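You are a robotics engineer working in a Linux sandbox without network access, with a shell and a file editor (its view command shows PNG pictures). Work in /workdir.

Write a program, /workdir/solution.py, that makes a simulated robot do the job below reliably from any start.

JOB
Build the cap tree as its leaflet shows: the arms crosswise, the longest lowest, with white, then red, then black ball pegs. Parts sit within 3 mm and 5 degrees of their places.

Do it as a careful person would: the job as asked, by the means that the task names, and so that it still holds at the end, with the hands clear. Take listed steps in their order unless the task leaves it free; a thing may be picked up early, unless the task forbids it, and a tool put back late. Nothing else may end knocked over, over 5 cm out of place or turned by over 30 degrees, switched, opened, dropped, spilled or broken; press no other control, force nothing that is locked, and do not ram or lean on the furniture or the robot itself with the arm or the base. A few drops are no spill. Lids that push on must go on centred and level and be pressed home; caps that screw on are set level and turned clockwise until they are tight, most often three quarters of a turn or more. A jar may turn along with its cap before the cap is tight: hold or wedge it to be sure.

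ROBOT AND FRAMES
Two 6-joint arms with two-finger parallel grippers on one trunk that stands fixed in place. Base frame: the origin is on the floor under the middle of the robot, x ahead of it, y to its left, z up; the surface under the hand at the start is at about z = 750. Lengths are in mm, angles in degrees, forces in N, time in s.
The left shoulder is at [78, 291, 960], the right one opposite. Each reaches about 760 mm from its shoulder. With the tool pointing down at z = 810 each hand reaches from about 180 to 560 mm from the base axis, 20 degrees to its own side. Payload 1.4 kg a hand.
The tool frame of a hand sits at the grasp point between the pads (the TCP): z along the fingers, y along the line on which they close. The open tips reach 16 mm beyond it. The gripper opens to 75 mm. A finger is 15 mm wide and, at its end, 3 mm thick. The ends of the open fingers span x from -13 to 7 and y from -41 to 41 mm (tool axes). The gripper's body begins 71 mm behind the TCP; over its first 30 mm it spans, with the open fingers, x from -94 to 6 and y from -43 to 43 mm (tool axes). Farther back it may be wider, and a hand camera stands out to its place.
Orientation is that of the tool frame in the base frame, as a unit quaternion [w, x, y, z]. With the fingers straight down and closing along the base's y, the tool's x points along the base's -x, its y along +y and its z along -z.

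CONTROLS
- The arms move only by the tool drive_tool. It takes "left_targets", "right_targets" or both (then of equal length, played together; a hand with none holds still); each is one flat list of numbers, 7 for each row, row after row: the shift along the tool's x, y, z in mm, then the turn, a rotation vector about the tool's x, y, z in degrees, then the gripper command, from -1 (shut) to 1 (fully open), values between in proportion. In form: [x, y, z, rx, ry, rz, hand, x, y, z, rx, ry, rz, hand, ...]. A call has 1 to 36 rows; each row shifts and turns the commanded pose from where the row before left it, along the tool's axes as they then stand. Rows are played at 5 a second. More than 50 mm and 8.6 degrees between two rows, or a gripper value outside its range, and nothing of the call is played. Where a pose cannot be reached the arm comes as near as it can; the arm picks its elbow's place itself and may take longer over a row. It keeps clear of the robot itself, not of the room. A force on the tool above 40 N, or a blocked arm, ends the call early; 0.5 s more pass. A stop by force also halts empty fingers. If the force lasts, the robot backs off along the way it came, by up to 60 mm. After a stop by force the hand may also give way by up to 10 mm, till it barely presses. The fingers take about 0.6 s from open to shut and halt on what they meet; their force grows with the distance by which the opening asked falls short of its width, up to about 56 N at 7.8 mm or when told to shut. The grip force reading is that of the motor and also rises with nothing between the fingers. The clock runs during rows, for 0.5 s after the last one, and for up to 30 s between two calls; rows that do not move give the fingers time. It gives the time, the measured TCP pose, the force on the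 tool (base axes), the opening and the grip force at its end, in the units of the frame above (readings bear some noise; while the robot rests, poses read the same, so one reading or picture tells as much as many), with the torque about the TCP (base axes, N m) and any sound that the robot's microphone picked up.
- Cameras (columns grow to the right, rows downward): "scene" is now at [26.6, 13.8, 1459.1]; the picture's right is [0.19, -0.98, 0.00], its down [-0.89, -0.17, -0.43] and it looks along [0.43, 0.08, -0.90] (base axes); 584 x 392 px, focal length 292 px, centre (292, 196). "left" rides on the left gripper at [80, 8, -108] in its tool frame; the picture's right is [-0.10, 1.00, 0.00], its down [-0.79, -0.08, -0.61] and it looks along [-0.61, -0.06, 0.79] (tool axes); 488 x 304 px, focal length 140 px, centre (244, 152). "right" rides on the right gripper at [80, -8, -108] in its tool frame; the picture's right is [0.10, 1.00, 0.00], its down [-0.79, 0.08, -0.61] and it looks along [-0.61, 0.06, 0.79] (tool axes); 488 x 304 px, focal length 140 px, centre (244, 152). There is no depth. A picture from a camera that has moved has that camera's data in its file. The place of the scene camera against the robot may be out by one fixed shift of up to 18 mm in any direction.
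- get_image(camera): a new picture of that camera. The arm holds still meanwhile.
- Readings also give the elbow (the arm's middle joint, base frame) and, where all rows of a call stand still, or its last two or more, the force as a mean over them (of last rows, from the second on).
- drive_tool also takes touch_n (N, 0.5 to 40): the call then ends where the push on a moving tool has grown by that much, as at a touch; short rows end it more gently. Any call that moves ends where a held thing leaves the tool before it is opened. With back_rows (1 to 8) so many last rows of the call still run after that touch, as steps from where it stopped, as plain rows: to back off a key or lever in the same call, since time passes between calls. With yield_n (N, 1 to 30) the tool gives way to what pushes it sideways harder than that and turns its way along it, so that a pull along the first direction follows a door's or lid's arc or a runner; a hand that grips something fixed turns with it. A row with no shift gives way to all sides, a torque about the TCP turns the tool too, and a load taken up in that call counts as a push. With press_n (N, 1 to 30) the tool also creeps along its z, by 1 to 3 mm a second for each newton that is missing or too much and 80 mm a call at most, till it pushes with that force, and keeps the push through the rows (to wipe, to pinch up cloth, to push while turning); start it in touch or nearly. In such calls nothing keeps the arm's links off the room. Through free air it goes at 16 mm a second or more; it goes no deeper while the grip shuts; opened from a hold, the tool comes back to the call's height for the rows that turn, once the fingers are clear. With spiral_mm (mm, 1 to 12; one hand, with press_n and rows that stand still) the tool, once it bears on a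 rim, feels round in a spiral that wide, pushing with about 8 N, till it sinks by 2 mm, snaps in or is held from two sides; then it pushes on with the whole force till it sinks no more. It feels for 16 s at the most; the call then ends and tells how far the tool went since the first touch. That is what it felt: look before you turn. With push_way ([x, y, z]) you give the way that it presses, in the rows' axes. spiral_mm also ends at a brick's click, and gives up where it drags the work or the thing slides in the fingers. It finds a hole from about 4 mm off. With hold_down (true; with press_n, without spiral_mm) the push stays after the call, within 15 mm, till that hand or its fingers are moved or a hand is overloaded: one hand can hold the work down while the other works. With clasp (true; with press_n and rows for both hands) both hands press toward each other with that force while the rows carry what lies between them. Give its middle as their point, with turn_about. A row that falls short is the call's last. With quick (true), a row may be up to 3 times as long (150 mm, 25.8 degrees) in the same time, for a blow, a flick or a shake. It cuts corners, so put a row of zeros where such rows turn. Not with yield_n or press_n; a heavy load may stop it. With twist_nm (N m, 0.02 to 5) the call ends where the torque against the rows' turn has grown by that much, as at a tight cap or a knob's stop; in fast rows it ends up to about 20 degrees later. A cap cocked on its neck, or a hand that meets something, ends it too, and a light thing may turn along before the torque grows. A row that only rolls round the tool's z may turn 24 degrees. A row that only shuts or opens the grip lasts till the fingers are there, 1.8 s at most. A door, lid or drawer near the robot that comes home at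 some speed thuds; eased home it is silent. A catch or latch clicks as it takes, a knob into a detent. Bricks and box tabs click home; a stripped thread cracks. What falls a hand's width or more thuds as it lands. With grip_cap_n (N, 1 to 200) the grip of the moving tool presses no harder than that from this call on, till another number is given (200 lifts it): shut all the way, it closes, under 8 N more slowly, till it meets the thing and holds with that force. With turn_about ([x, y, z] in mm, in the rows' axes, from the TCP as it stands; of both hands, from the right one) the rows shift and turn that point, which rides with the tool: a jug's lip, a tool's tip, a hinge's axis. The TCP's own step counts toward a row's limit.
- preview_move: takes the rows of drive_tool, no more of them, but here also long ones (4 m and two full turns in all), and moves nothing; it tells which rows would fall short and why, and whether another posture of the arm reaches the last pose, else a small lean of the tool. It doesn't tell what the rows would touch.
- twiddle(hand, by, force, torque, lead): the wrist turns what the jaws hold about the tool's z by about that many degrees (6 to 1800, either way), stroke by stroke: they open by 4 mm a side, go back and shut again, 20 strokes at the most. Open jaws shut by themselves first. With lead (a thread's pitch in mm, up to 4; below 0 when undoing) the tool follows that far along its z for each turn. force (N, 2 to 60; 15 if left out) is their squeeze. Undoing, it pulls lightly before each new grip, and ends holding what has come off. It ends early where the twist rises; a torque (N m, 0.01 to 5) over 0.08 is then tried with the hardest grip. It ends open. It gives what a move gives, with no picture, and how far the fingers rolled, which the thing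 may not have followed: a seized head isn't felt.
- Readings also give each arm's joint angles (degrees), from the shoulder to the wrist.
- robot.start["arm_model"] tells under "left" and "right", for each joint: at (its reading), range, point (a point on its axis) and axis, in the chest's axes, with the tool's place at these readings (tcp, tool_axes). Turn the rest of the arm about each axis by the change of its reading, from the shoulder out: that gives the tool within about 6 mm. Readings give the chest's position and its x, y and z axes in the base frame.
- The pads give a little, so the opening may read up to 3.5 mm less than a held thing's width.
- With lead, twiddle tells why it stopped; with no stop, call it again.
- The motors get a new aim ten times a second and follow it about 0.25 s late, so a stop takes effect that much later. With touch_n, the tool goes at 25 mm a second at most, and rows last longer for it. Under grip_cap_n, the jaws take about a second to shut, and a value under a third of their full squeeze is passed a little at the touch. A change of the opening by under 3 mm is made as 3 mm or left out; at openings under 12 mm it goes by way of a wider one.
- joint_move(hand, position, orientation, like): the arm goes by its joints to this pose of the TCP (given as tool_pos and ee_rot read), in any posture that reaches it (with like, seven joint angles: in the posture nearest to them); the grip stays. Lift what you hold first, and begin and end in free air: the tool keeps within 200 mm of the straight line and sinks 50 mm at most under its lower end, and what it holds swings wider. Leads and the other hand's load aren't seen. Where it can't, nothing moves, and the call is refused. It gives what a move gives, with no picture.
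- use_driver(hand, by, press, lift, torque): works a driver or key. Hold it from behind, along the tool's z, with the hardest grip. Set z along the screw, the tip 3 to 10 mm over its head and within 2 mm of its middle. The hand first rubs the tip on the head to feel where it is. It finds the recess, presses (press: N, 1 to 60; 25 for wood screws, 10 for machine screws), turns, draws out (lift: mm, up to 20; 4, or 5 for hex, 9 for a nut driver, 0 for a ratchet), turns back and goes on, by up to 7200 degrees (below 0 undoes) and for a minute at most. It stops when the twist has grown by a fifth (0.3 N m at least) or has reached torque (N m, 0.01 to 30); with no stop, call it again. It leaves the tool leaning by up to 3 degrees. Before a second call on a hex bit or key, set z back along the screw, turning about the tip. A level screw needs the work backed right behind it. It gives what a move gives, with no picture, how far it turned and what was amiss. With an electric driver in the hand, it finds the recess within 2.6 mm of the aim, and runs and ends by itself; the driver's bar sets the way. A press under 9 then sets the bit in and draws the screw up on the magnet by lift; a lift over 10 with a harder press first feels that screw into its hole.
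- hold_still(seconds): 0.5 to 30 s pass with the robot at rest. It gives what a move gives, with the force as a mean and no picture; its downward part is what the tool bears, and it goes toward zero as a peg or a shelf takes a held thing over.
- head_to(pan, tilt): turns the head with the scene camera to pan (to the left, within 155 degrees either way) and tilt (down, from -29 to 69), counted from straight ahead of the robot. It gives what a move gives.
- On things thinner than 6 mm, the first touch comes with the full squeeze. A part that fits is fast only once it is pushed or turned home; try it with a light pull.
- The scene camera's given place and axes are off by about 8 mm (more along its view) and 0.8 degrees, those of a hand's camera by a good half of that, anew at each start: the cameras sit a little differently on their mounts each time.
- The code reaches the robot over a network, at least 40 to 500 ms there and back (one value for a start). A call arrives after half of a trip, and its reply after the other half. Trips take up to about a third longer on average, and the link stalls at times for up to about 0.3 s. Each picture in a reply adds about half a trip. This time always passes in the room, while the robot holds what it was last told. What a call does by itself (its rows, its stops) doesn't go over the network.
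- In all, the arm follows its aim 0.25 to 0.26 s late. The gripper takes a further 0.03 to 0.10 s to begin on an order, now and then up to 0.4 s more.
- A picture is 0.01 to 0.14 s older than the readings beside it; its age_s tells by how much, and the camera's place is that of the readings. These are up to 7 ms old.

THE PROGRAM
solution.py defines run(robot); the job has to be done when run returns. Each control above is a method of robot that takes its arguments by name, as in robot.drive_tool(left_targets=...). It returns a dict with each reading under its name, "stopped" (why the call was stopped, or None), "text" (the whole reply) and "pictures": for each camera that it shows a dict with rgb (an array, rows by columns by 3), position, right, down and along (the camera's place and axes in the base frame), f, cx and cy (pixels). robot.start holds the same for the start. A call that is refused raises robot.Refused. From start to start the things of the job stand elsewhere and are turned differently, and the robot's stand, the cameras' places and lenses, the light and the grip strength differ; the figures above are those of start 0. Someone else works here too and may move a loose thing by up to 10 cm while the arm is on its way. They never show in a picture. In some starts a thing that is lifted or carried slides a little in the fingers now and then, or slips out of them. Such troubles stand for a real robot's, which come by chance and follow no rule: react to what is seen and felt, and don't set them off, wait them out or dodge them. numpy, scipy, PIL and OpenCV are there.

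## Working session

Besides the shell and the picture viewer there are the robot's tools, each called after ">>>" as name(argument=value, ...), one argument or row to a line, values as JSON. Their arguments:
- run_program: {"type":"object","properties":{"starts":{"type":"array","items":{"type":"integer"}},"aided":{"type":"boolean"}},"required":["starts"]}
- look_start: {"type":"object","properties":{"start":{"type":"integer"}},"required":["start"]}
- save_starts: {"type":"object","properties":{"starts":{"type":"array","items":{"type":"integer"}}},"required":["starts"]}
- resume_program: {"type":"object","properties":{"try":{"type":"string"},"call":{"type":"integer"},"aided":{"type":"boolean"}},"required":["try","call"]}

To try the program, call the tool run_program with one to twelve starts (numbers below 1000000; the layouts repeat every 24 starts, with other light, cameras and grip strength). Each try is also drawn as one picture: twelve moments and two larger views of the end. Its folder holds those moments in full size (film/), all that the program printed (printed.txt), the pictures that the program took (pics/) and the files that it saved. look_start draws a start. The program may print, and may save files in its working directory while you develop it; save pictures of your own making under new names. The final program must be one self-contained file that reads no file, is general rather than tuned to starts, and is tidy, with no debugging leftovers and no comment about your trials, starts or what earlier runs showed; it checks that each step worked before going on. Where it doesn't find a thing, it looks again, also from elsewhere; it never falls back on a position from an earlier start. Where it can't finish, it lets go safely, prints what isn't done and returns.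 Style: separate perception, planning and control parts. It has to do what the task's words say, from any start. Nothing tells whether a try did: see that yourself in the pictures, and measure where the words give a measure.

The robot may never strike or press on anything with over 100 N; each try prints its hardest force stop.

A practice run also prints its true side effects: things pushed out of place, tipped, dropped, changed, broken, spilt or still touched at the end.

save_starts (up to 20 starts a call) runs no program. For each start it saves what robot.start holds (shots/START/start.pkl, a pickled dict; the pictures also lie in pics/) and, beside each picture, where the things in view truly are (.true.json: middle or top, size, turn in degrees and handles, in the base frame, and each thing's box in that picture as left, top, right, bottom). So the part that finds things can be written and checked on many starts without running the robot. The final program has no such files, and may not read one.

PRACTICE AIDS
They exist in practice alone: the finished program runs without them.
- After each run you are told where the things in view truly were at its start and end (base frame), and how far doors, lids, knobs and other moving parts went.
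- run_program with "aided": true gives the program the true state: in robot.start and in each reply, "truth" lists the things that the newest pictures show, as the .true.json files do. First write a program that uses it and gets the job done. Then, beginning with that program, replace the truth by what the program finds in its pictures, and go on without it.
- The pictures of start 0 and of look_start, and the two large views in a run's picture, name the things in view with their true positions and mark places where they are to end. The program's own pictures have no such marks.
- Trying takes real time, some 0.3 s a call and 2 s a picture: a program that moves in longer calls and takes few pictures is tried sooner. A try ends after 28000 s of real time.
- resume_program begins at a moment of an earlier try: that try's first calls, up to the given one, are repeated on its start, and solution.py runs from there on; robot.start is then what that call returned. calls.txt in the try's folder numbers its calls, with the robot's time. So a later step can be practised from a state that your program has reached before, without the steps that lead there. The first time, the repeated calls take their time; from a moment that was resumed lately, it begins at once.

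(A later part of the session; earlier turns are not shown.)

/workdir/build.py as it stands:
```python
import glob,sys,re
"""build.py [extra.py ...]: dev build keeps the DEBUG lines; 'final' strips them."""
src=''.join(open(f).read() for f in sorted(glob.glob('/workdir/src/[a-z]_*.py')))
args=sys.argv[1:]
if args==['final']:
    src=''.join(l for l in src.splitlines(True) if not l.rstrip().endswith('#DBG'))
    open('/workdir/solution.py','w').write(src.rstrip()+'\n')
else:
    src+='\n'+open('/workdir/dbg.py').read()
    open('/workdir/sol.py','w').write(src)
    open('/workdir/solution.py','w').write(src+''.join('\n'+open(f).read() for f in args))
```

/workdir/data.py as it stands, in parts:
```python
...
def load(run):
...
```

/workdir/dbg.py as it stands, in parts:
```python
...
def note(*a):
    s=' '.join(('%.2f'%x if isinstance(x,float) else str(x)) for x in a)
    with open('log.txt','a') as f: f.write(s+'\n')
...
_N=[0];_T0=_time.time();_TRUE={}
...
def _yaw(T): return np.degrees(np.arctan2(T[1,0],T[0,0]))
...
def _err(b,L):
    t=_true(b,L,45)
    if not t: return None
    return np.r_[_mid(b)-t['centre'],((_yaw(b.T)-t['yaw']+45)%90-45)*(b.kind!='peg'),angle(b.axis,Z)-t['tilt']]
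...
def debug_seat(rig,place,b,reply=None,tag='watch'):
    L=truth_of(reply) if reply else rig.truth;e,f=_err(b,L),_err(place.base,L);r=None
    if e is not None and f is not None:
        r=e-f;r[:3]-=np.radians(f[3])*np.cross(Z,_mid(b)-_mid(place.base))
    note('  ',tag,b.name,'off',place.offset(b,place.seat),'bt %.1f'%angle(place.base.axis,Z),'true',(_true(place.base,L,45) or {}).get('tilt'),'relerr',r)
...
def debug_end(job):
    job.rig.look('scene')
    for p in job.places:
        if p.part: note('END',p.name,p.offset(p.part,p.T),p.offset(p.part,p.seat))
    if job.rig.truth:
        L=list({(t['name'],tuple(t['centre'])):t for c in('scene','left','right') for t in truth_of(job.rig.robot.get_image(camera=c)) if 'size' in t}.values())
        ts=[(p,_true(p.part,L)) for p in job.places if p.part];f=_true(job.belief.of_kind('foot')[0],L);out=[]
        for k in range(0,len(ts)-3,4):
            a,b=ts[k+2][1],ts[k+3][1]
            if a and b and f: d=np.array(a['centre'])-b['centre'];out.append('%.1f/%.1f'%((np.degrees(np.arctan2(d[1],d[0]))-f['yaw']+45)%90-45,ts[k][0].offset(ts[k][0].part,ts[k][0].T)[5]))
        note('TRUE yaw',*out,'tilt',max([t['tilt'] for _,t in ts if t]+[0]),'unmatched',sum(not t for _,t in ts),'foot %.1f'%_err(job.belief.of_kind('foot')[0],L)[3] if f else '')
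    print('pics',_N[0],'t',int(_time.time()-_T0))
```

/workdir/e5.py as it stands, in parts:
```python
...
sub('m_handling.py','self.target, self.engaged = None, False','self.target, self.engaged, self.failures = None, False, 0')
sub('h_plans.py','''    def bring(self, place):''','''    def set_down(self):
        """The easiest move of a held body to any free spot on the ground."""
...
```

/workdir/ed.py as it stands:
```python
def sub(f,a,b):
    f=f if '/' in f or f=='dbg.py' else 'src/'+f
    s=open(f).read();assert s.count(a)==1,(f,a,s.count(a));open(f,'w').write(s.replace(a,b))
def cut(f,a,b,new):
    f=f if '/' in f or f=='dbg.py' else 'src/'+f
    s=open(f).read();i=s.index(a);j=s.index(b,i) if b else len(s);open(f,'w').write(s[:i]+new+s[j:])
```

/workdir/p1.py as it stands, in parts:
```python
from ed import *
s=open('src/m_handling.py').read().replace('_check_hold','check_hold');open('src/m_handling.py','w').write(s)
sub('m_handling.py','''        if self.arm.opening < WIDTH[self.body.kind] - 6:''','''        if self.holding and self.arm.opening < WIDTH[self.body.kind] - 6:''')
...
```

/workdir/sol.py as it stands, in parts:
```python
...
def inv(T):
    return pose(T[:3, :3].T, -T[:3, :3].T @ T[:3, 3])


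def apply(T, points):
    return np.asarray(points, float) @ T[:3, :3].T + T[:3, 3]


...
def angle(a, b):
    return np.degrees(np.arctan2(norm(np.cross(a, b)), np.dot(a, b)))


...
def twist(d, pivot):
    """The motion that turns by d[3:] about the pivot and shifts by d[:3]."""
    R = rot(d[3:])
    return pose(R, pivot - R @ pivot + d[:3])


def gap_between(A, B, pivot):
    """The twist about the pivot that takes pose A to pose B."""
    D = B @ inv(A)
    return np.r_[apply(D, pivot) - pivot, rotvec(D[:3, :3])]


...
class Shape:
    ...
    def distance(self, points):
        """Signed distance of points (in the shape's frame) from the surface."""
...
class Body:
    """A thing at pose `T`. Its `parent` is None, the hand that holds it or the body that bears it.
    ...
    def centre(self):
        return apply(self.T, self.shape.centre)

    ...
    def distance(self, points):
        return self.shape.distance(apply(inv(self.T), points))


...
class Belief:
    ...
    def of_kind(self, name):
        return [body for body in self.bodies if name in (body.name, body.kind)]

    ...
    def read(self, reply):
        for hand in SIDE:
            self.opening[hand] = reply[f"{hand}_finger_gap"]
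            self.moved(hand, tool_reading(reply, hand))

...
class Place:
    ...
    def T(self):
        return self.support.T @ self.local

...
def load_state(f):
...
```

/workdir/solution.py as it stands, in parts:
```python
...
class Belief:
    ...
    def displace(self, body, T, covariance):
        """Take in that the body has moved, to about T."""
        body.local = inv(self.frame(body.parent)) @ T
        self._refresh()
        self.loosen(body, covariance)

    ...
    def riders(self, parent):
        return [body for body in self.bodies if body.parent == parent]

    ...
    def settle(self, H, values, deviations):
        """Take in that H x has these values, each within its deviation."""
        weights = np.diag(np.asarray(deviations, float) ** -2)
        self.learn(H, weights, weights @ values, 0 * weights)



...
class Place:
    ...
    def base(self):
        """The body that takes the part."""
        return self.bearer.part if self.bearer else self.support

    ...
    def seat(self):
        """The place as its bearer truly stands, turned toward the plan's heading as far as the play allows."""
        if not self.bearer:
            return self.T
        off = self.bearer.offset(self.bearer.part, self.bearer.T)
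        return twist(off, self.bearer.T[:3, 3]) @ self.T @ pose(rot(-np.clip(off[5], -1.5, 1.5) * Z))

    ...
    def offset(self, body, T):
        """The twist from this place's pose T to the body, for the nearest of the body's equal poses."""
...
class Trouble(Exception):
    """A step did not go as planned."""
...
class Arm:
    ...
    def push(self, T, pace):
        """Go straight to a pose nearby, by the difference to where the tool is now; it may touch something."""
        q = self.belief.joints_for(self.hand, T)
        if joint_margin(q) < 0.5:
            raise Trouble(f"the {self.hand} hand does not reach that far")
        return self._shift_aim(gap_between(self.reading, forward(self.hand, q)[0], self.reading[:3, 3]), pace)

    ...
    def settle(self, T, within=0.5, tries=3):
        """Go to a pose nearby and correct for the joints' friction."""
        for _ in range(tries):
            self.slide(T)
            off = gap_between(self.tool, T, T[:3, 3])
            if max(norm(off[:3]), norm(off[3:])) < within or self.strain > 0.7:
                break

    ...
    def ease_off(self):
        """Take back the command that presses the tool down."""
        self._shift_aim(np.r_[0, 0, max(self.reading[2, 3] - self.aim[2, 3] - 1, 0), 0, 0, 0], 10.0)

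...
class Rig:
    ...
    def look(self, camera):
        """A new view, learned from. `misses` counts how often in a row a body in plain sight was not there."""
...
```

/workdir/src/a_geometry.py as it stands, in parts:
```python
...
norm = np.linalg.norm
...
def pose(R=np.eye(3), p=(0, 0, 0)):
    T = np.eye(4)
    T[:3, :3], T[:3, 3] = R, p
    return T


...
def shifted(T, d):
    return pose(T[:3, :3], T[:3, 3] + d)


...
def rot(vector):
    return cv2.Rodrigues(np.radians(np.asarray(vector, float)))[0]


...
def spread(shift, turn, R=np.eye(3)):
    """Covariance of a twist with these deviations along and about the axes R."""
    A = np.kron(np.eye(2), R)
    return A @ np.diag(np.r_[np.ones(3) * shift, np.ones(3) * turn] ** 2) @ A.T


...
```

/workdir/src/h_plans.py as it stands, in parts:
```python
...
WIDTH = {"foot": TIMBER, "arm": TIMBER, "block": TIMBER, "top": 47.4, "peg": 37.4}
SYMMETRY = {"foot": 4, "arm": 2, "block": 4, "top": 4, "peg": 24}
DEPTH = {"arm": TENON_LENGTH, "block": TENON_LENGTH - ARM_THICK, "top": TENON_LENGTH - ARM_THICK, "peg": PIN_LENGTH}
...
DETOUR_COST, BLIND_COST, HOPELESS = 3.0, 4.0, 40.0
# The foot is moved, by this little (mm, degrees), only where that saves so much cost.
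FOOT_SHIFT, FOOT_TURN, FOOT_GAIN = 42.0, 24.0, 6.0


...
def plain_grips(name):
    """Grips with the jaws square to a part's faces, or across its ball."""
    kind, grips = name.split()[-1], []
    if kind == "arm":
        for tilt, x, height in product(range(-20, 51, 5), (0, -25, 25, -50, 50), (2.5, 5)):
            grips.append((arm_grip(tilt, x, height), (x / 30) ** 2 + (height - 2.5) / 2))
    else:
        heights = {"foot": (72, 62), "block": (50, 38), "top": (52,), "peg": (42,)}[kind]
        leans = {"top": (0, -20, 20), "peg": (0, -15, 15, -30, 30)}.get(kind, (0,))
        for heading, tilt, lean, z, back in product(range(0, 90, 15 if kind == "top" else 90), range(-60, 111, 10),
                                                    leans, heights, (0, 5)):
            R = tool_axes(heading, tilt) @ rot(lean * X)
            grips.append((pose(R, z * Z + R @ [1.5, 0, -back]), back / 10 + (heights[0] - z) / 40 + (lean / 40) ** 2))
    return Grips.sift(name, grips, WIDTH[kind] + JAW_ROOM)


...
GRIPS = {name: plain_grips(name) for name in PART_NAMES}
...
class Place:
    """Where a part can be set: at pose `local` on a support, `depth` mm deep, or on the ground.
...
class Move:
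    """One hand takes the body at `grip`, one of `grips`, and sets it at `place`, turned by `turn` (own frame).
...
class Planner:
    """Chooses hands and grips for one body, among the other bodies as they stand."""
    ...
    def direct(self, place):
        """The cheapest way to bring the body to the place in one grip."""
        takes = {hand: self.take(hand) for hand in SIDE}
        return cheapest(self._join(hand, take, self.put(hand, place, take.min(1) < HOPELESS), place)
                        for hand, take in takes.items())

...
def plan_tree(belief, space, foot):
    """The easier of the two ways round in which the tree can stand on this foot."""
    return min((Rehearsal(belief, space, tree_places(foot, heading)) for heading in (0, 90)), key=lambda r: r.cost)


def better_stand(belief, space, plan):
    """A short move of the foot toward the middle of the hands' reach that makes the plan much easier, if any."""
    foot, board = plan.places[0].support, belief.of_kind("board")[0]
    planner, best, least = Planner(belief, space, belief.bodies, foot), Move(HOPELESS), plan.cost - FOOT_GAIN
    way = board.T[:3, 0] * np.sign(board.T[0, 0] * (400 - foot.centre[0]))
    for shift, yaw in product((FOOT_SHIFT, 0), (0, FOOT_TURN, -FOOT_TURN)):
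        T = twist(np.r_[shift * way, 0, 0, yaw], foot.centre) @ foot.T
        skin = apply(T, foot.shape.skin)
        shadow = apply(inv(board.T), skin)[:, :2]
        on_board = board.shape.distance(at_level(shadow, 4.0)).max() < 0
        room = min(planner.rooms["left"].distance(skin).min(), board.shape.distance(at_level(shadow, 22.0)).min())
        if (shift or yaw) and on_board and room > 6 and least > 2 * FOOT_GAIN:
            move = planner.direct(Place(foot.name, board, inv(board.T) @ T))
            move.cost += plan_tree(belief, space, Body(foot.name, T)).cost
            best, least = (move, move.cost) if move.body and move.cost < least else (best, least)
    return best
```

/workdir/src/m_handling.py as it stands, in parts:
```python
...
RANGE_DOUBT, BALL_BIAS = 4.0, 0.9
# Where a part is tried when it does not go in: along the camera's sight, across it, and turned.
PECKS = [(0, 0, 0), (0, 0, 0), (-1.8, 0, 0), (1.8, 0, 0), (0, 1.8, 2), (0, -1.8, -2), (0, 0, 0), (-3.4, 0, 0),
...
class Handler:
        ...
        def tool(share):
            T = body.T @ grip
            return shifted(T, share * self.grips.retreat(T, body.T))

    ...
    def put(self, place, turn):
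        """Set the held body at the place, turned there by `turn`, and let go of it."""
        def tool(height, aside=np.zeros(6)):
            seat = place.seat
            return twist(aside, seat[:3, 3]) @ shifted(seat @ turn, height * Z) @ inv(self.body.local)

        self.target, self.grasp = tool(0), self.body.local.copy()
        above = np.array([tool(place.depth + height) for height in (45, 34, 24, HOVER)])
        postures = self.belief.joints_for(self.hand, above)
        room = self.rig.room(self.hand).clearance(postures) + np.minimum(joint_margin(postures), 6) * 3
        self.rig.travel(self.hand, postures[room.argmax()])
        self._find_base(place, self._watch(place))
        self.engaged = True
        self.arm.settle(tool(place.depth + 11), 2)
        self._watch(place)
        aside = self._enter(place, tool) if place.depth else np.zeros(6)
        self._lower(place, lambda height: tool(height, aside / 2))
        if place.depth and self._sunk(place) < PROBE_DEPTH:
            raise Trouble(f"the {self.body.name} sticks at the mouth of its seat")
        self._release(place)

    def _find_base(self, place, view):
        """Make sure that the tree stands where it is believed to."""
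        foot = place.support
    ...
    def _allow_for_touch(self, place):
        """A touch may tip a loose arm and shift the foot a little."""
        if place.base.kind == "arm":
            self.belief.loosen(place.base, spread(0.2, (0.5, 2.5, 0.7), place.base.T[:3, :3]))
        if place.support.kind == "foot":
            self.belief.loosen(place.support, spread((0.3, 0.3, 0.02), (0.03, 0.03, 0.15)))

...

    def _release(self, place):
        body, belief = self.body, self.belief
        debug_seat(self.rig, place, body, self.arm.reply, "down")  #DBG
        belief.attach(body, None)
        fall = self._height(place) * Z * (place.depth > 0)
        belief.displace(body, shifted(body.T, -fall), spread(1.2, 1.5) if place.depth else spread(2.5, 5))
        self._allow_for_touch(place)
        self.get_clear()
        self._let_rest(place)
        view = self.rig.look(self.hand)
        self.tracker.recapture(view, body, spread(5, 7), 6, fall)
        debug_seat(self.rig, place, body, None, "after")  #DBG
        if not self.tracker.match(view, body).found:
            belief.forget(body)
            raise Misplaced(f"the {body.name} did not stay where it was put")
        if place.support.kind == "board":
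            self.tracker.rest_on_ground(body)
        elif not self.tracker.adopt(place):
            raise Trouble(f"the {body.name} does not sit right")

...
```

```bash
cd /workdir && export OMP_NUM_THREADS=1 && python3 build.py && cat > t41.py <<'EOF'
from sol import *
import sys,time,glob
for d in sys.argv[1:]:
    B,C,S,_=load_state(d+'/states1.pkl')
    if not B.of_kind('foot'): print(d,'no foot');continue
    foot=B.of_kind('foot')[0];t=time.time()
    try: R=plan_tree(B,S,foot)
    except Exception as e: print(d,'exc',e);continue
    t1=time.time();m=better_stand(B,S,R)
    s=''
    if m.body:
        g=gap_between(foot.T,m.place.T@m.turn@inv(m.turn),foot.centre);s='MOVE %s total %.1f %s turn %.0f griptilt %.0f'%(g,m.cost,m.hand,np.degrees(np.arctan2(m.turn[1,0],m.turn[0,0])),angle(m.grip[:3,2],-Z))
    print(d[5:],'L%d'%(int(d.split('start')[1])%24),foot.T[:2,3],'cost %.1f'%R.cost,' '.join('%.0f'%R.costs[p] for p in R.places),s,'(%.0f+%.0fs)'%(t1-t,time.time()-t1),flush=True)
EOF
(python3 t41.py runs/023_* runs/021_start1[0578] > o1.txt 2>&1 &) ; python3 t41.py runs/022_* runs/020_start2* > o2.txt 2>&1; sleep 20; cat o1.txt o2.txt
```

```text
Still running in the background as job /tmp/bash_jobs.1000/cdf0b3a5ace7 (pid 9685).
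```

```bash
cd /workdir && cat o1.txt o2.txt
```

```text
023_start25 L1 [480.1 136.5] cost 35.9 0 5 1 0 2 6 0 2 6 3 2 9 MOVE [-42.    0.6  -0.   -0.   -0.   24. ] total 17.6 left turn 0 griptilt 10 (9+40s)
023_start33 L9 [328.7 135.2] cost 12.5 0 0 3 0 1 0 0 0 5 0 4 0  (11+0s)
023_start50 L2 [489.   72.3] cost 23.7 0 2 2 0 2 5 0 2 2 1 2 7 MOVE [-42.    0.3   0.   -0.    0.   24. ] total 15.5 left turn -90 griptilt 20 (7+36s)
023_start53 L5 [347.5  65. ] cost 62.2 0 0 0 1 40 8 0 2 6 0 0 3 MOVE [ 42.    0.6  -0.   -0.   -0.  -24. ] total 55.7 left turn 0 griptilt 0 (13+55s)
023_start54 L6 [483.   19.6] cost 30.0 0 0 2 0 3 7 3 0 2 3 1 9 MOVE [-42.    0.1   0.    0.    0.   24. ] total 20.9 left turn -90 griptilt 30 (8+39s)
023_start58 L10 [369.8 -61.3] cost 14.8 0 0 0 0 1 0 1 0 5 0 6 0  (9+0s)
023_start60 L12 [468.5  19.7] cost 31.2 0 1 0 0 1 8 2 5 7 1 5 1 MOVE [-42.   1.  -0.  -0.   0.  -0.] total 19.5 left turn 0 griptilt 30 (9+41s)
023_start62 L14 [518.4  72. ] cost 43.6 0 4 2 0 4 11 0 1 2 4 2 13 MOVE [-42.   -0.4   0.    0.    0.   24. ] total 27.3 left turn -90 griptilt 30 (8+38s)
023_start65 L17 [425.3  -1.7] cost 32.4 0 0 1 0 10 11 0 1 4 0 0 4 MOVE [-42.    0.4  -0.   -0.    0.  -24. ] total 22.6 left turn 0 griptilt 20 (10+46s)
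023_start70 L22 [444.5  50.8] cost 29.7 1 7 0 0 0 0 6 2 7 3 2 2  (8+45s)
021_start10 L10 [364.6 -39.9] cost 14.9 0 0 0 0 1 0 2 0 5 0 6 0  (10+0s)
021_start15 L15 [433.2  79.9] cost 32.9 0 24 0 0 1 1 0 0 2 2 1 2  (9+49s)
021_start17 L17 [438.3  -7.8] cost 29.5 0 0 1 0 9 9 0 1 4 0 0 4 MOVE [-42.    0.4  -0.   -0.   -0.  -24. ] total 21.5 left turn 0 griptilt 20 (9+46s)
021_start18 L18 [296.3  96. ] cost 15.0 0 0 0 0 0 0 1 5 5 0 0 2  (13+0s)
022_start48 L0 [345.8  92.1] cost 39.0 0 0 0 0 0 5 18 3 5 0 2 5 MOVE [ 0.  0.  0. -0.  0. 24.] total 30.3 left turn 0 griptilt 0 (20+91s)
022_start49 L1 [471.1 152.4] cost 38.2 0 5 1 0 3 7 0 2 6 3 2 9 MOVE [-42.   -0.2   0.    0.   -0.   24. ] total 19.1 left turn 0 griptilt 10 (9+39s)
022_start51 L3 [426.   39.4] cost 18.4 0 1 1 0 1 2 1 0 6 1 1 5  (7+16s)
runs/022_start52 exc <sol.Place object at 0x7fdbebe12d50>
022_start55 L7 [482.4  64.2] cost 24.3 0 0 0 3 1 7 2 1 7 1 3 1  (7+36s)
022_start56 L8 [357.4  12. ] cost 10.6 0 1 0 0 1 0 0 1 6 0 2 0  (9+0s)
022_start57 L9 [323.9 137.5] cost 18.3 0 0 1 3 0 0 0 0 7 1 5 0 MOVE [42.  -1.2 -0.   0.   0.   0. ] total 10.5 left turn 0 griptilt 50 (11+10s)
runs/022_start59 exc <sol.Place object at 0x7fdbebe116d0>
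022_start60 L12 [470.4  23.5] cost 31.6 0 2 0 0 1 8 7 0 7 1 4 1 MOVE [-42.    0.9  -0.    0.    0.   -0. ] total 20.0 left turn 0 griptilt 30 (9+36s)
022_start67 L19 [444.5 -28.1] cost 27.8 11 1 0 0 3 0 2 0 8 0 1 1  (9+47s)
020_start2 L2 [483.4  90.3] cost 26.0 0 2 2 0 2 5 0 2 2 1 2 8 MOVE [-42.   -0.3  -0.   -0.   -0.   24. ] total 15.5 left turn 0 griptilt 20 (8+39s)
020_start20 L20 [400.8 -27. ] cost 20.5 0 1 0 0 6 0 0 5 6 0 2 0  (9+50s)
020_start21 L21 [337.   -1.2] cost 8.9 0 0 0 0 0 1 0 0 6 0 1 0  (10+0s)
020_start22 L22 [446.1  52.4] cost 28.9 1 0 0 0 0 8 2 5 7 3 2 1 MOVE [-42.    0.1   0.    0.   -0.  -24. ] total 22.8 left turn 0 griptilt 20 (8+40s)
020_start23 L23 [357.6  37.8] cost 15.8 0 0 0 0 2 5 0 0 5 0 0 2  (10+0s)
```

```bash
cd /workdir && kill -- -$(cat /tmp/bash_jobs.1000/cdf0b3a5ace7/pid) 2>/dev/null; cat > e1.py <<'EOF'
from ed import *
sub('h_plans.py','SYMMETRY = {"foot": 4,','SYMMETRY = {"foot": 1,')
sub('h_plans.py','''        for heading, tilt, lean, z, back in product(range(0, 90, 15 if kind == "top" else 90), range(-60, 111, 10),
                                                    leans, heights, (0, 5)):
''','''        headings = range(0, 360 // SYMMETRY[kind], 15 if kind == "top" else 90)
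        for heading, tilt, lean, z, back in product(headings, range(-60, 111, 10), leans, heights, (0, 5)):
''')
sub('h_plans.py','''# The foot is moved, by this little (mm, degrees), only where that saves so much cost.
FOOT_SHIFT, FOOT_TURN, FOOT_GAIN = 42.0, 24.0, 6.0
''','''# A foot that stands farther ahead than this is drawn nearer and turned a little, if that saves so much cost.
FAR_FOOT, FOOT_SHIFT, FOOT_TURN, FOOT_GAIN = 450.0, 40.0, 23.0, 6.0
''')
s=open('src/h_plans.py').read()
s=s[:s.index('def better_stand')]+'''def better_stand(belief, space, plan):
    """A short move of a far foot toward the robot that makes the plan much easier, if there is one."""
    foot, board = plan.places[0].support, belief.of_kind("board")[0]
    planner, best, least = Planner(belief, space, belief.bodies, foot), Move(HOPELESS), plan.cost - FOOT_GAIN
    for yaw in (0, FOOT_TURN, -FOOT_TURN):
        T = twist(np.r_[-FOOT_SHIFT * X, yaw * Z], foot.centre) @ foot.T
        skin = apply(T, foot.shape.skin)
        room = min(planner.rooms["left"].distance(skin).min(), board.distance(skin + 10 * Z).min())
        if foot.centre[0] > FAR_FOOT and room > 6:
            move = planner.direct(Place(foot.name, board, inv(board.T) @ T))
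            cost = move.cost + plan_tree(belief, space, Body(foot.name, T)).cost
            if move.body and cost < least:
                best, least = move, cost
    return best
'''
open('src/h_plans.py','w').write(s)
EOF
python3 e1.py; export OMP_NUM_THREADS=1; python3 build.py; python3 - <<'EOF'
from sol import *
for n,g in GRIPS.items(): print(n,len(g.poses))
EOF
(timeout 500 python3 t41.py runs/023_start{25,50,54} > o1.txt 2>&1 &) ; timeout 500 python3 t41.py runs/023_start{60,62} runs/022_start55 > o2.txt 2>&1; sleep 10; cat o1.txt o2.txt
```

```text
foot 264
long arm 142
block 66
white peg 170
medium arm 144
red peg 170
short arm 148
top 582
black peg 170
023_start25 L1 [480.1 136.5] cost 35.9 0 5 1 0 2 6 0 2 6 3 2 9 MOVE [-40.   0.  -0.  -0.  -0.  23.] total 0.0 left turn 0 griptilt 10 (9+22s)
023_start50 L2 [489.   72.3] cost 23.7 0 2 2 0 2 5 0 2 2 1 2 7 MOVE [-40.   0.   0.  -0.   0.  23.] total 0.0 left turn 0 griptilt 30 (7+21s)
023_start54 L6 [483.   19.6] cost 30.0 0 0 2 0 3 7 3 0 2 3 1 9 MOVE [-40.  -0.   0.   0.   0.  23.] total 0.0 left turn 0 griptilt 40 (7+23s)
023_start60 L12 [468.5  19.7] cost 31.2 0 1 0 0 1 8 2 5 7 1 5 1 MOVE [-40.   0.   0.  -0.   0.  -0.] total 0.0 left turn 0 griptilt 30 (8+23s)
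023_start62 L14 [518.4  72. ] cost 43.6 0 4 2 0 4 11 0 1 2 4 2 13 MOVE [-40.  -0.   0.   0.   0.  23.] total 0.0 left turn 0 griptilt 50 (7+22s)
022_start55 L7 [482.4  64.2] cost 24.3 0 0 0 3 1 7 2 1 7 1 3 1  (7+23s)
```

```bash
cd /workdir && grep -H "TRUE yaw" runs/02[0-3]_*/log.txt | sed 's/runs\///; s/\/log.txt:/ /'; grep -n "END" runs/023_start62/log.txt
```

```text
020_start14 TRUE yaw 0.6/0.5 1.0/0.9 3.1/2.8 tilt 0 unmatched 0 foot 0.1
020_start16 TRUE yaw 0.2/0.2 -0.8/-0.5 0.3/-0.3 tilt 0 unmatched 0 foot -0.0
020_start18 TRUE yaw -0.4/-1.1 0.1/-1.0 3.4/2.0 tilt 2 unmatched 0 foot 0.7
020_start2 TRUE yaw -1.6/-1.7 -0.0/0.6 -0.4/-0.6 tilt 0 unmatched 0 foot 1.1
020_start20 TRUE yaw -0.6/-1.3 0.5/-0.4 -0.3/-0.9 tilt 0 unmatched 0 foot -0.1
020_start21 TRUE yaw -0.3/0.5 0.5/0.9 -0.5/0.6 tilt 0 unmatched 0 foot -1.5
020_start22 TRUE yaw -1.4/-1.1 -0.9/-1.1 0.6/0.9 tilt 0 unmatched 0 foot -0.3
020_start23 TRUE yaw -0.5/-0.4 0.2/0.0 1.1/1.2 tilt 0 unmatched 0 foot -0.8
020_start29 TRUE yaw 2.0/-0.1 2.5/0.9 -0.3/-1.9 tilt 0 unmatched 0 foot 1.9
020_start6 TRUE yaw 0.2/-0.1 1.5/1.1 -1.7/-2.2 tilt 0 unmatched 0 foot -1.0
021_start10 TRUE yaw -0.2/-0.0 -0.2/0.1 -0.6/-0.3 tilt 0 unmatched 0 foot 0.9
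021_start14 TRUE yaw -0.4/-0.2 -2.0/1.6 2.1/4.9 tilt 0 unmatched 0 foot -2.7
021_start15 TRUE yaw 0.4/0.0 1.0/0.7 0.3/-0.3 tilt 0 unmatched 0 foot 1.4
021_start16 TRUE yaw 0.2/0.3 -3.0/-3.0 -1.0/-0.7 tilt 0 unmatched 0 foot -0.3
021_start17 TRUE yaw 0.6/0.6 0.2/0.3 1.5/1.8 tilt 0 unmatched 0 foot -0.7
021_start18 TRUE yaw -0.8/0.7 -0.7/1.2 -3.5/-1.8 tilt 0 unmatched 0 foot -2.1
021_start2 TRUE yaw -0.2/-0.2 -0.3/-0.6 -0.4/-0.5 tilt 0 unmatched 0 foot 2.1
021_start22 TRUE yaw -0.4/-0.3 0.6/1.3 -1.9/-1.5 tilt 0 unmatched 0 foot -0.5
021_start23 TRUE yaw 0.5/0.4 0.1/0.1 tilt 0 unmatched 1 foot -1.6
021_start29 TRUE yaw -1.2/-1.3 0.0/-0.1 -0.3/-0.5 tilt 0 unmatched 0 foot 0.5
022_start48 TRUE yaw 2.0/0.7 1.8/0.3 1.8/0.4 tilt 0 unmatched 0 foot 1.5
022_start49 TRUE yaw -1.8/-0.8 -1.8/-0.5 -0.5/0.8 tilt 0 unmatched 0 foot -0.9
022_start51 TRUE yaw -1.4/-0.8 0.2/-0.0 0.5/0.8 tilt 0 unmatched 0 foot 0.1
022_start52 TRUE yaw 0.4/-1.2 1.2/-0.8 3.1/1.7 tilt 0 unmatched 0 foot 2.1
022_start55 TRUE yaw -0.7/-0.5 1.1/1.6 -0.3/-0.2 tilt 0 unmatched 0 foot -0.4
022_start56 TRUE yaw 0.8/-0.3 0.1/-0.8 -0.0/-0.9 tilt 0 unmatched 0 foot 0.6
022_start57 TRUE yaw -0.2/-0.2 -0.3/-0.0 -2.6/-2.1 tilt 0 unmatched 0 foot -0.3
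022_start59 TRUE yaw -0.2/-0.8 1.4/0.8 3.1/2.1 tilt 0 unmatched 0 foot 1.5
022_start60 TRUE yaw -1.0/-1.7 1.2/0.1 2.8/2.1 tilt 0 unmatched 0 foot 0.8
022_start67 TRUE yaw 0.6/-0.2 0.3/-0.5 1.4/0.6 tilt 0 unmatched 0 foot 2.1
023_start25 TRUE yaw 0.6/-0.1 0.7/-0.1 0.6/-0.1 tilt 0 unmatched 0 foot -0.4
023_start33 TRUE yaw -1.4/-1.2 0.4/0.8 -1.3/-1.0 tilt 0 unmatched 0 foot -0.7
023_start50 TRUE yaw -1.0/-0.8 0.5/0.4 0.3/0.2 tilt 0 unmatched 0 foot 0.3
023_start53 TRUE yaw 0.4/-0.8 1.0/-0.4 0.4/-0.6 tilt 0 unmatched 0 foot 1.5
023_start54 TRUE yaw 0.8/0.6 -0.5/-0.5 -0.7/-0.9 tilt 0 unmatched 0 foot -0.4
023_start58 TRUE yaw -0.4/0.3 -1.2/-0.1 -1.0/-0.4 tilt 0 unmatched 0 foot 0.3
023_start60 TRUE yaw -0.6/-0.4 -0.4/-0.4 1.4/1.6 tilt 0 unmatched 0 foot -0.3
023_start62 TRUE yaw 0.2/-0.0 -2.5/-1.1 -5.8/-4.2 tilt 0 unmatched 0 foot -1.2
023_start65 TRUE yaw -0.8/-0.1 0.2/0.6 tilt 0 unmatched 1 foot -0.8
023_start70 TRUE yaw 0.1/0.3 -0.5/-0.4 -0.5/-0.5 tilt 0 unmatched 0 foot -0.1
1703:END long arm [-0.2  0.3  0.2  0.2  0.  -0. ] [-0.2  0.3  0.2  0.2  0.  -0. ]
1704:END block [-0.4  0.3  1.  -0.   0.5 -0.3] [-0.4  0.3  1.  -0.   0.5 -0.3]
1705:END white peg [ 1.2  0.2  0.3  0.2 -0.3 -0. ] [ 1.4  0.1  0.1 -0.1 -0.3 -0. ]
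1706:END white peg [-1.3  0.4  0.2  0.   1.1  0. ] [-1.1  0.1 -0.1 -0.2  1.1  0. ]
1707:END medium arm [-0.2  0.1  0.8  0.1  1.6 -1.1] [-0.4 -0.2 -0.1  0.1  1.  -1.1]
1708:END block [-0.4  1.9  1.  -0.4 -0.5 -1.3] [-0.7  1.6  0.1 -0.4 -1.  -1.3]
1709:END red peg [1.7 1.6 0.6 0.7 1.5 0. ] [-0.2  1.5 -0.3  0.6 -0.1 -0. ]
1710:END red peg [-1.6 -0.3  0.8  0.5 -1.  -0. ] [ 0.6 -0.4  0.1  0.4 -2.6 -0. ]
1711:END short arm [-0.4  1.7  1.1 -0.2 -0.5 -4.2] [ 0.6 -0.7  0.1  0.2  0.  -4.2]
1712:END top [-1.7  1.5  1.7 -1.   0.4 -1.8] [-0.6 -0.9  0.7 -0.6  0.9 -1.8]
1713:END black peg [-0.7 10.   0.6  0.4  0.4  0. ] [-0.5  2.1  0.1  0.6  0.8  0. ]
1714:END black peg [-0.5 -4.3  1.9 -0.3 -0.6 -0. ] [ 0.1  0.2  0.1 -0.1 -0.1 -0. ]
```

```bash
cd /workdir && ls runs/023_start62 | grep -v "^o[0-9]" | head -40; ls runs/023_start62/film; ls runs | tail -15; ls start0 start0/pics
```

```text
calls.txt
film
film.png
log.txt
pics
printed.txt
solution.py
states1.pkl
statet125.pkl
statet153.pkl
statet191.pkl
00_0s.png
01_51s.png
02_106s.png
03_195s.png
04_275s.png
05_384s.png
06_527s.png
07_722s.png
08_992s.png
09_1158s.png
10_1337s.png
11_1339s.png
022_start56
022_start57
022_start59
022_start60
022_start67
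023_start25
023_start33
023_start50
023_start53
023_start54
023_start58
023_start60
023_start62
023_start65
023_start70
start0:
pics

start0/pics:
000_left.json
000_left.png
000_right.json
000_right.png
000_scene.json
000_scene.png
```

View /workdir/runs/023_start62/film.png

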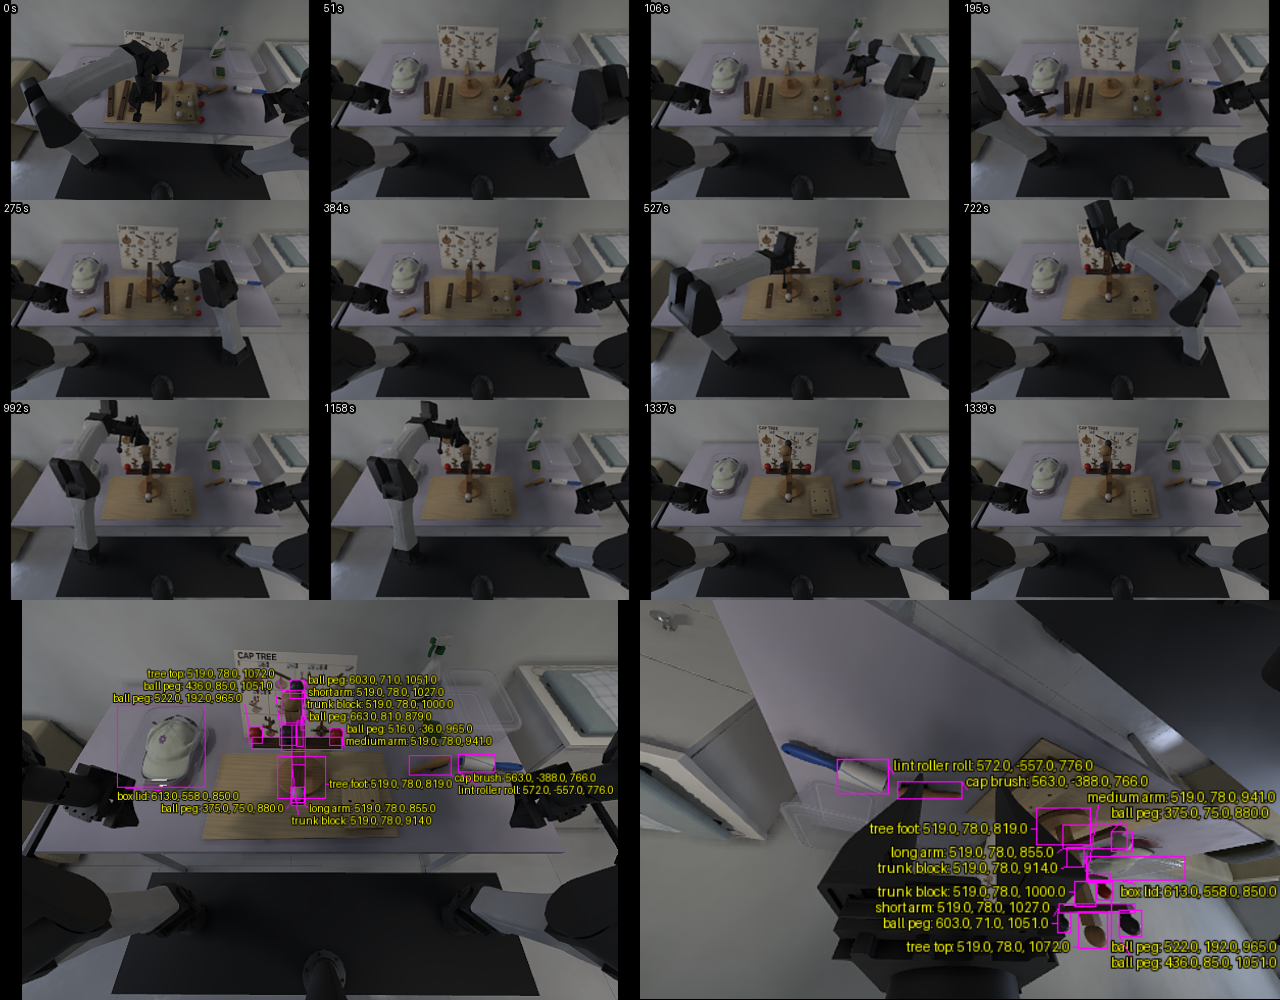

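View /workdir/start0/pics/000_scene.png

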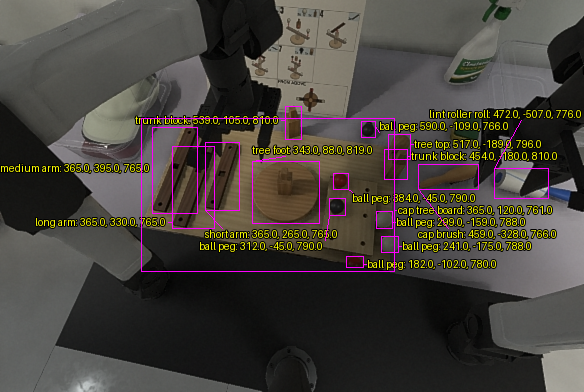

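```bash
cd /workdir && ls shots | head -3; ls shots/0/pics 2>/dev/null; python3 - <<'EOF'
import json,glob
f=sorted(glob.glob('shots/*/pics/*scene.true.json'))
d=json.load(open(f[0]));L=d if isinstance(d,list) else d['things']
for t in L:
    if t['name'] in('tree foot','long arm','cap tree board','tree top'): print(t)
for x in f[:24]:
    d=json.load(open(x));L=d if isinstance(d,list) else d['things']
    print(x.split('/')[1],[(t['name'][:6],t.get('yaw')) for t in L if t['name'] in('tree foot','cap tree board','long arm')])
EOF
sed -n 245,298p src/a_geometry.py
```

```text
0
1
10
000_left.json
000_left.png
000_left.true.json
000_right.json
000_right.png
000_right.true.json
000_scene.json
000_scene.png
000_scene.true.json
{'name': 'tree foot', 'centre': [343.0, 88.0, 819.0], 'size': [170.0, 170.0, 122.0], 'yaw': 94.0, 'tilt': 0, 'foot_top_z': [758.0, 880.0], 'box': [252, 161, 319, 223]}
{'name': 'long arm', 'centre': [365.0, 330.0, 765.0], 'size': [320.0, 34.0, 14.0], 'yaw': 0.0, 'tilt': 0, 'foot_top_z': [758.0, 772.0], 'box': [172, 146, 214, 228]}
{'name': 'tree top', 'centre': [517.0, -189.0, 796.0], 'size': [48.0, 48.0, 76.0], 'yaw': -179.0, 'tilt': 0, 'foot_top_z': [758.0, 834.0], 'box': [388, 134, 410, 159]}
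{'name': 'cap tree board', 'centre': [365.0, 120.0, 761.0], 'size': [620.0, 350.0, 23.0], 'yaw': -90.0, 'tilt': 0, 'foot_top_z': [750.0, 773.0], 'box': [141, 118, 394, 271]}
0 [('tree f', 94.0), ('long a', 0.0), ('cap tr', -90.0)]
1 [('tree f', -94.0), ('long a', 0.0), ('cap tr', -90.0)]
10 [('tree f', 3.0), ('long a', 0.0), ('cap tr', -90.0)]
11 [('tree f', 162.0), ('long a', 0.0)]
12 [('tree f', -80.0), ('long a', -2.0), ('cap tr', -92.0)]
13 [('tree f', -44.0), ('long a', 0.0), ('cap tr', -90.0)]
14 [('tree f', 91.0), ('long a', 1.0)]
15 [('tree f', -90.0), ('long a', 0.0), ('cap tr', -90.0)]
16 [('tree f', -91.0), ('long a', 0.0), ('cap tr', -90.0)]
17 [('tree f', -96.0), ('long a', 0.0), ('cap tr', -90.0)]
18 [('tree f', 98.0), ('long a', 0.0), ('cap tr', -90.0)]
19 [('tree f', -90.0), ('long a', -89.0), ('cap tr', -90.0)]
2 [('tree f', -91.0), ('long a', -1.0), ('cap tr', -91.0)]
20 [('tree f', -90.0), ('long a', 0.0), ('cap tr', -90.0)]
21 [('tree f', 75.0), ('long a', 0.0), ('cap tr', -90.0)]
22 [('tree f', 161.0), ('long a', 0.0), ('cap tr', -90.0)]
23 [('tree f', -16.0), ('long a', 0.0), ('cap tr', -90.0)]
3 [('tree f', 172.0), ('long a', -3.0)]
4 [('tree f', 100.0), ('long a', 0.0), ('cap tr', -90.0)]
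5 [('tree f', 91.0), ('long a', 0.0), ('cap tr', -90.0)]
6 [('tree f', -90.0), ('long a', 0.0), ('cap tr', -90.0)]
7 [('tree f', -61.0), ('long a', 0.0), ('cap tr', -90.0)]
8 [('tree f', 77.0), ('long a', 0.0), ('cap tr', -90.0)]
9 [('tree f', 171.0), ('long a', -1.0), ('cap tr', -91.0)]
        return points[outside], normals[outside]


# The kit. Every shape has its origin under its middle and z along its axis.
TABLE_Z, BOARD_Z = 750.0, 758.0
TIMBER, ARM_THICK, TENON, TENON_LENGTH, SOCKET = 33.8, 14.0, 15.8, 32.0, 17.0
PIN_LENGTH, HOLE_RADIUS, HOLE_INSET = 13.0, 5.5, 16.0
ARM_LENGTH = {"long arm": 320.0, "medium arm": 260.0, "short arm": 200.0}
RACK_HOLES = [(x, y) for x in (-125.0, -53.0, 19.0) for y in (-165.0, -240.0)]


def arm_shape(length):
    holes = [cylinder(HOLE_RADIUS, ARM_THICK, ARM_THICK, s * (length / 2 - HOLE_INSET)) for s in (1, -1)]
    return Shape([box(length, TIMBER, 0, ARM_THICK)], holes + [box(SOCKET, SOCKET, ARM_THICK, ARM_THICK)])


SHAPES = {name: arm_shape(length) for name, length in ARM_LENGTH.items()}
SHAPES.update(
    board=Shape([box(350, 620, 0, 8), box(196, 125, 8, 23, -53, -202.5)],
                [cylinder(HOLE_RADIUS, 23, 23, x, y) for x, y in RACK_HOLES]),
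    foot=Shape([cylinder(84, 0, 25.3), box(TIMBER, TIMBER, 25.7, 90), box(TENON, TENON, 90, 122)]),
    block=Shape([box(TIMBER, TIMBER, 0, 72), box(TENON, TENON, 72, 104)], [box(SOCKET, SOCKET, 0, 0)], (0, 0, 42)),
    peg=Shape([ball(18.95, 42), cylinder(10.5, PIN_LENGTH, 27), cylinder(4.2, 0, PIN_LENGTH)], centre=(0, 0, 42)),
    top=Shape([ball(23.85, 52), box(TIMBER, TIMBER, 0, 32)], [box(SOCKET, SOCKET, 0, 0)], (0, 0, 40)))


class Body:
    """A thing at pose `T`. Its `parent` is None, the hand that holds it or the body that bears it.

    `merit` tells how plainly it was seen when it was found.
    """

    def __init__(self, name, T):
        self.name, self.T, self.parent, self.local, self.merit = name, T, None, T, 1.0
        self.kind = name.split()[-1]
        self.shape = SHAPES["peg" if self.kind == "peg" else name]
        self.colour = {"board": "board", "arm": "walnut", "peg": name.split()[0]}.get(self.kind, "timber")

    @property
    def centre(self):
        return apply(self.T, self.shape.centre)

    @property
    def axis(self):
        return self.T[:3, 2]

    @property
    def solid(self):
        return self.shape, self.T

    def distance(self, points):
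        return self.shape.distance(apply(inv(self.T), points))
```

```bash
cd /workdir && cat > e1.py <<'EOF'
from ed import *
sub('m_handling.py','''            raise Trouble(f"the {self.body.name} sticks at the mouth of its seat")
        self._release(place)
''','''            raise Trouble(f"the {self.body.name} sticks at the mouth of its seat")
        if place.base.kind == "arm" and self.belief.riders(place.base):
            self._square_up(place)
        self._release(place)
''')
sub('m_handling.py','''    def _release(self, place):
''','''    def _square_up(self, place):
        """With an arm's last peg, raised a little, swing the arm square to the foot within the play of its seat."""
        arm, bar, home = self.arm, place.bearer, self.arm.tool[2, 3]
        self._allow_for_touch(place)
        for swings in range(MOST_SWINGS + 1):
            self.rig.look(self.hand)
            yaw = bar.offset(bar.part, bar.T)[5]
            note("   square yaw", yaw)  #DBG
            debug_seat(self.rig, place, self.body, None, "square")  #DBG
            if abs(yaw) < SQUARE or swings == MOST_SWINGS:
                break
            swing = twist(np.r_[0, 0, 0, 0, 0, -yaw], bar.T[:3, 3])
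            arm.settle(shifted(swing @ arm.tool, (home + 2.5 - arm.tool[2, 3]) * Z), 0.4)
            self.belief.displace(bar.part, swing @ bar.part.T, spread(0.2, (0.3, 0.3, 0.3 + abs(yaw) / 2)))
        if swings:
            arm.push(shifted(arm.tool, (home - 1 - arm.tool[2, 3]) * Z), 2.5)
            arm.ease_off()

    def _release(self, place):
''')
sub('m_handling.py','''# Where a part is tried when''','''# An arm counts as square to the foot within this angle.
SQUARE, MOST_SWINGS = 0.35, 4
# Where a part is tried when''')
s=open('dbg.py').read()
s=s.replace('''    print('pics',_N[0]''','''        if f:
            F=job.belief.of_kind('foot')[0].T;y=_yaw(F)-_err(job.belief.of_kind('foot')[0],L)[3];c=np.array(f['centre'])-61*Z
            note('TRUE strict',*['%.1f'%norm(apply(pose(rot(y*Z),c)@p.local,[0,0,p.part.shape.height/2])-t['centre']) if t else '-' for p,t in ts])
    print('pics',_N[0]''')
open('dbg.py','w').write(s)
EOF
python3 e1.py && python3 build.py && python3 lint.py solution.py; grep -n "height" src/a_geometry.py | head; cat sm.py
```

```text
attr? room.min 1623
attr? room.argmax 2498
attr? (share * place).sum 663
149:        self.height = high[2]
"""sm.py RUN: one short digest for each start of a run"""
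import sys,glob,re
for d in sorted(glob.glob('/workdir/runs/%s_*'%sys.argv[1])):
    L=open(d+'/log.txt').read().splitlines();out=[];n=0
    for l in L:
        if l.startswith('look'): n=l.split()[1]
        if l.startswith('MOVE'):
            m=re.match(r'MOVE (.*?) \[.*?\] (\w)\w+ cost (\S+) (\w+)',l);w=m[1].split();out.append('%s%s:%s%s%s'%(w[0][0],w[-1][0],m[2],m[3],'' if m[4]=='direct' else 'S'))
        elif l.startswith('MISS'): out.append('x')
        elif l.startswith('TROUBLE'): out.append('\n   [%s @%s]'%(l[8:],n))
        elif l.startswith('TRUE'): out.append('\n   '+l)
        elif l.startswith('   cross'): out.append('C')
        elif l.startswith('gone'): out.append('<%s @%s>'%(l,n))
        elif 'recapture' in l and l.endswith('True'): out.append('(re %s @%s)'%(' '.join(l.split()[1:3]),n))
    E=[[float(x) for x in re.findall(r'-?\d+\.\d*',l)] for l in L if l.startswith('END')]
    out=[o for i,o in enumerate(out) if not (o[:1]=="\n" and sum(p.split("@")[0]==o.split("@")[0] for p in out[:i])>1)]
    print(d.split('/')[-1],' '.join(out),'| n=%d'%len(E),*(['worst %.1fmm %.1fdeg'%(max(sum(x*x for x in e[:3])**.5 for e in E),max(max(map(abs,e[3:6])) for e in E))] if E else []))
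```

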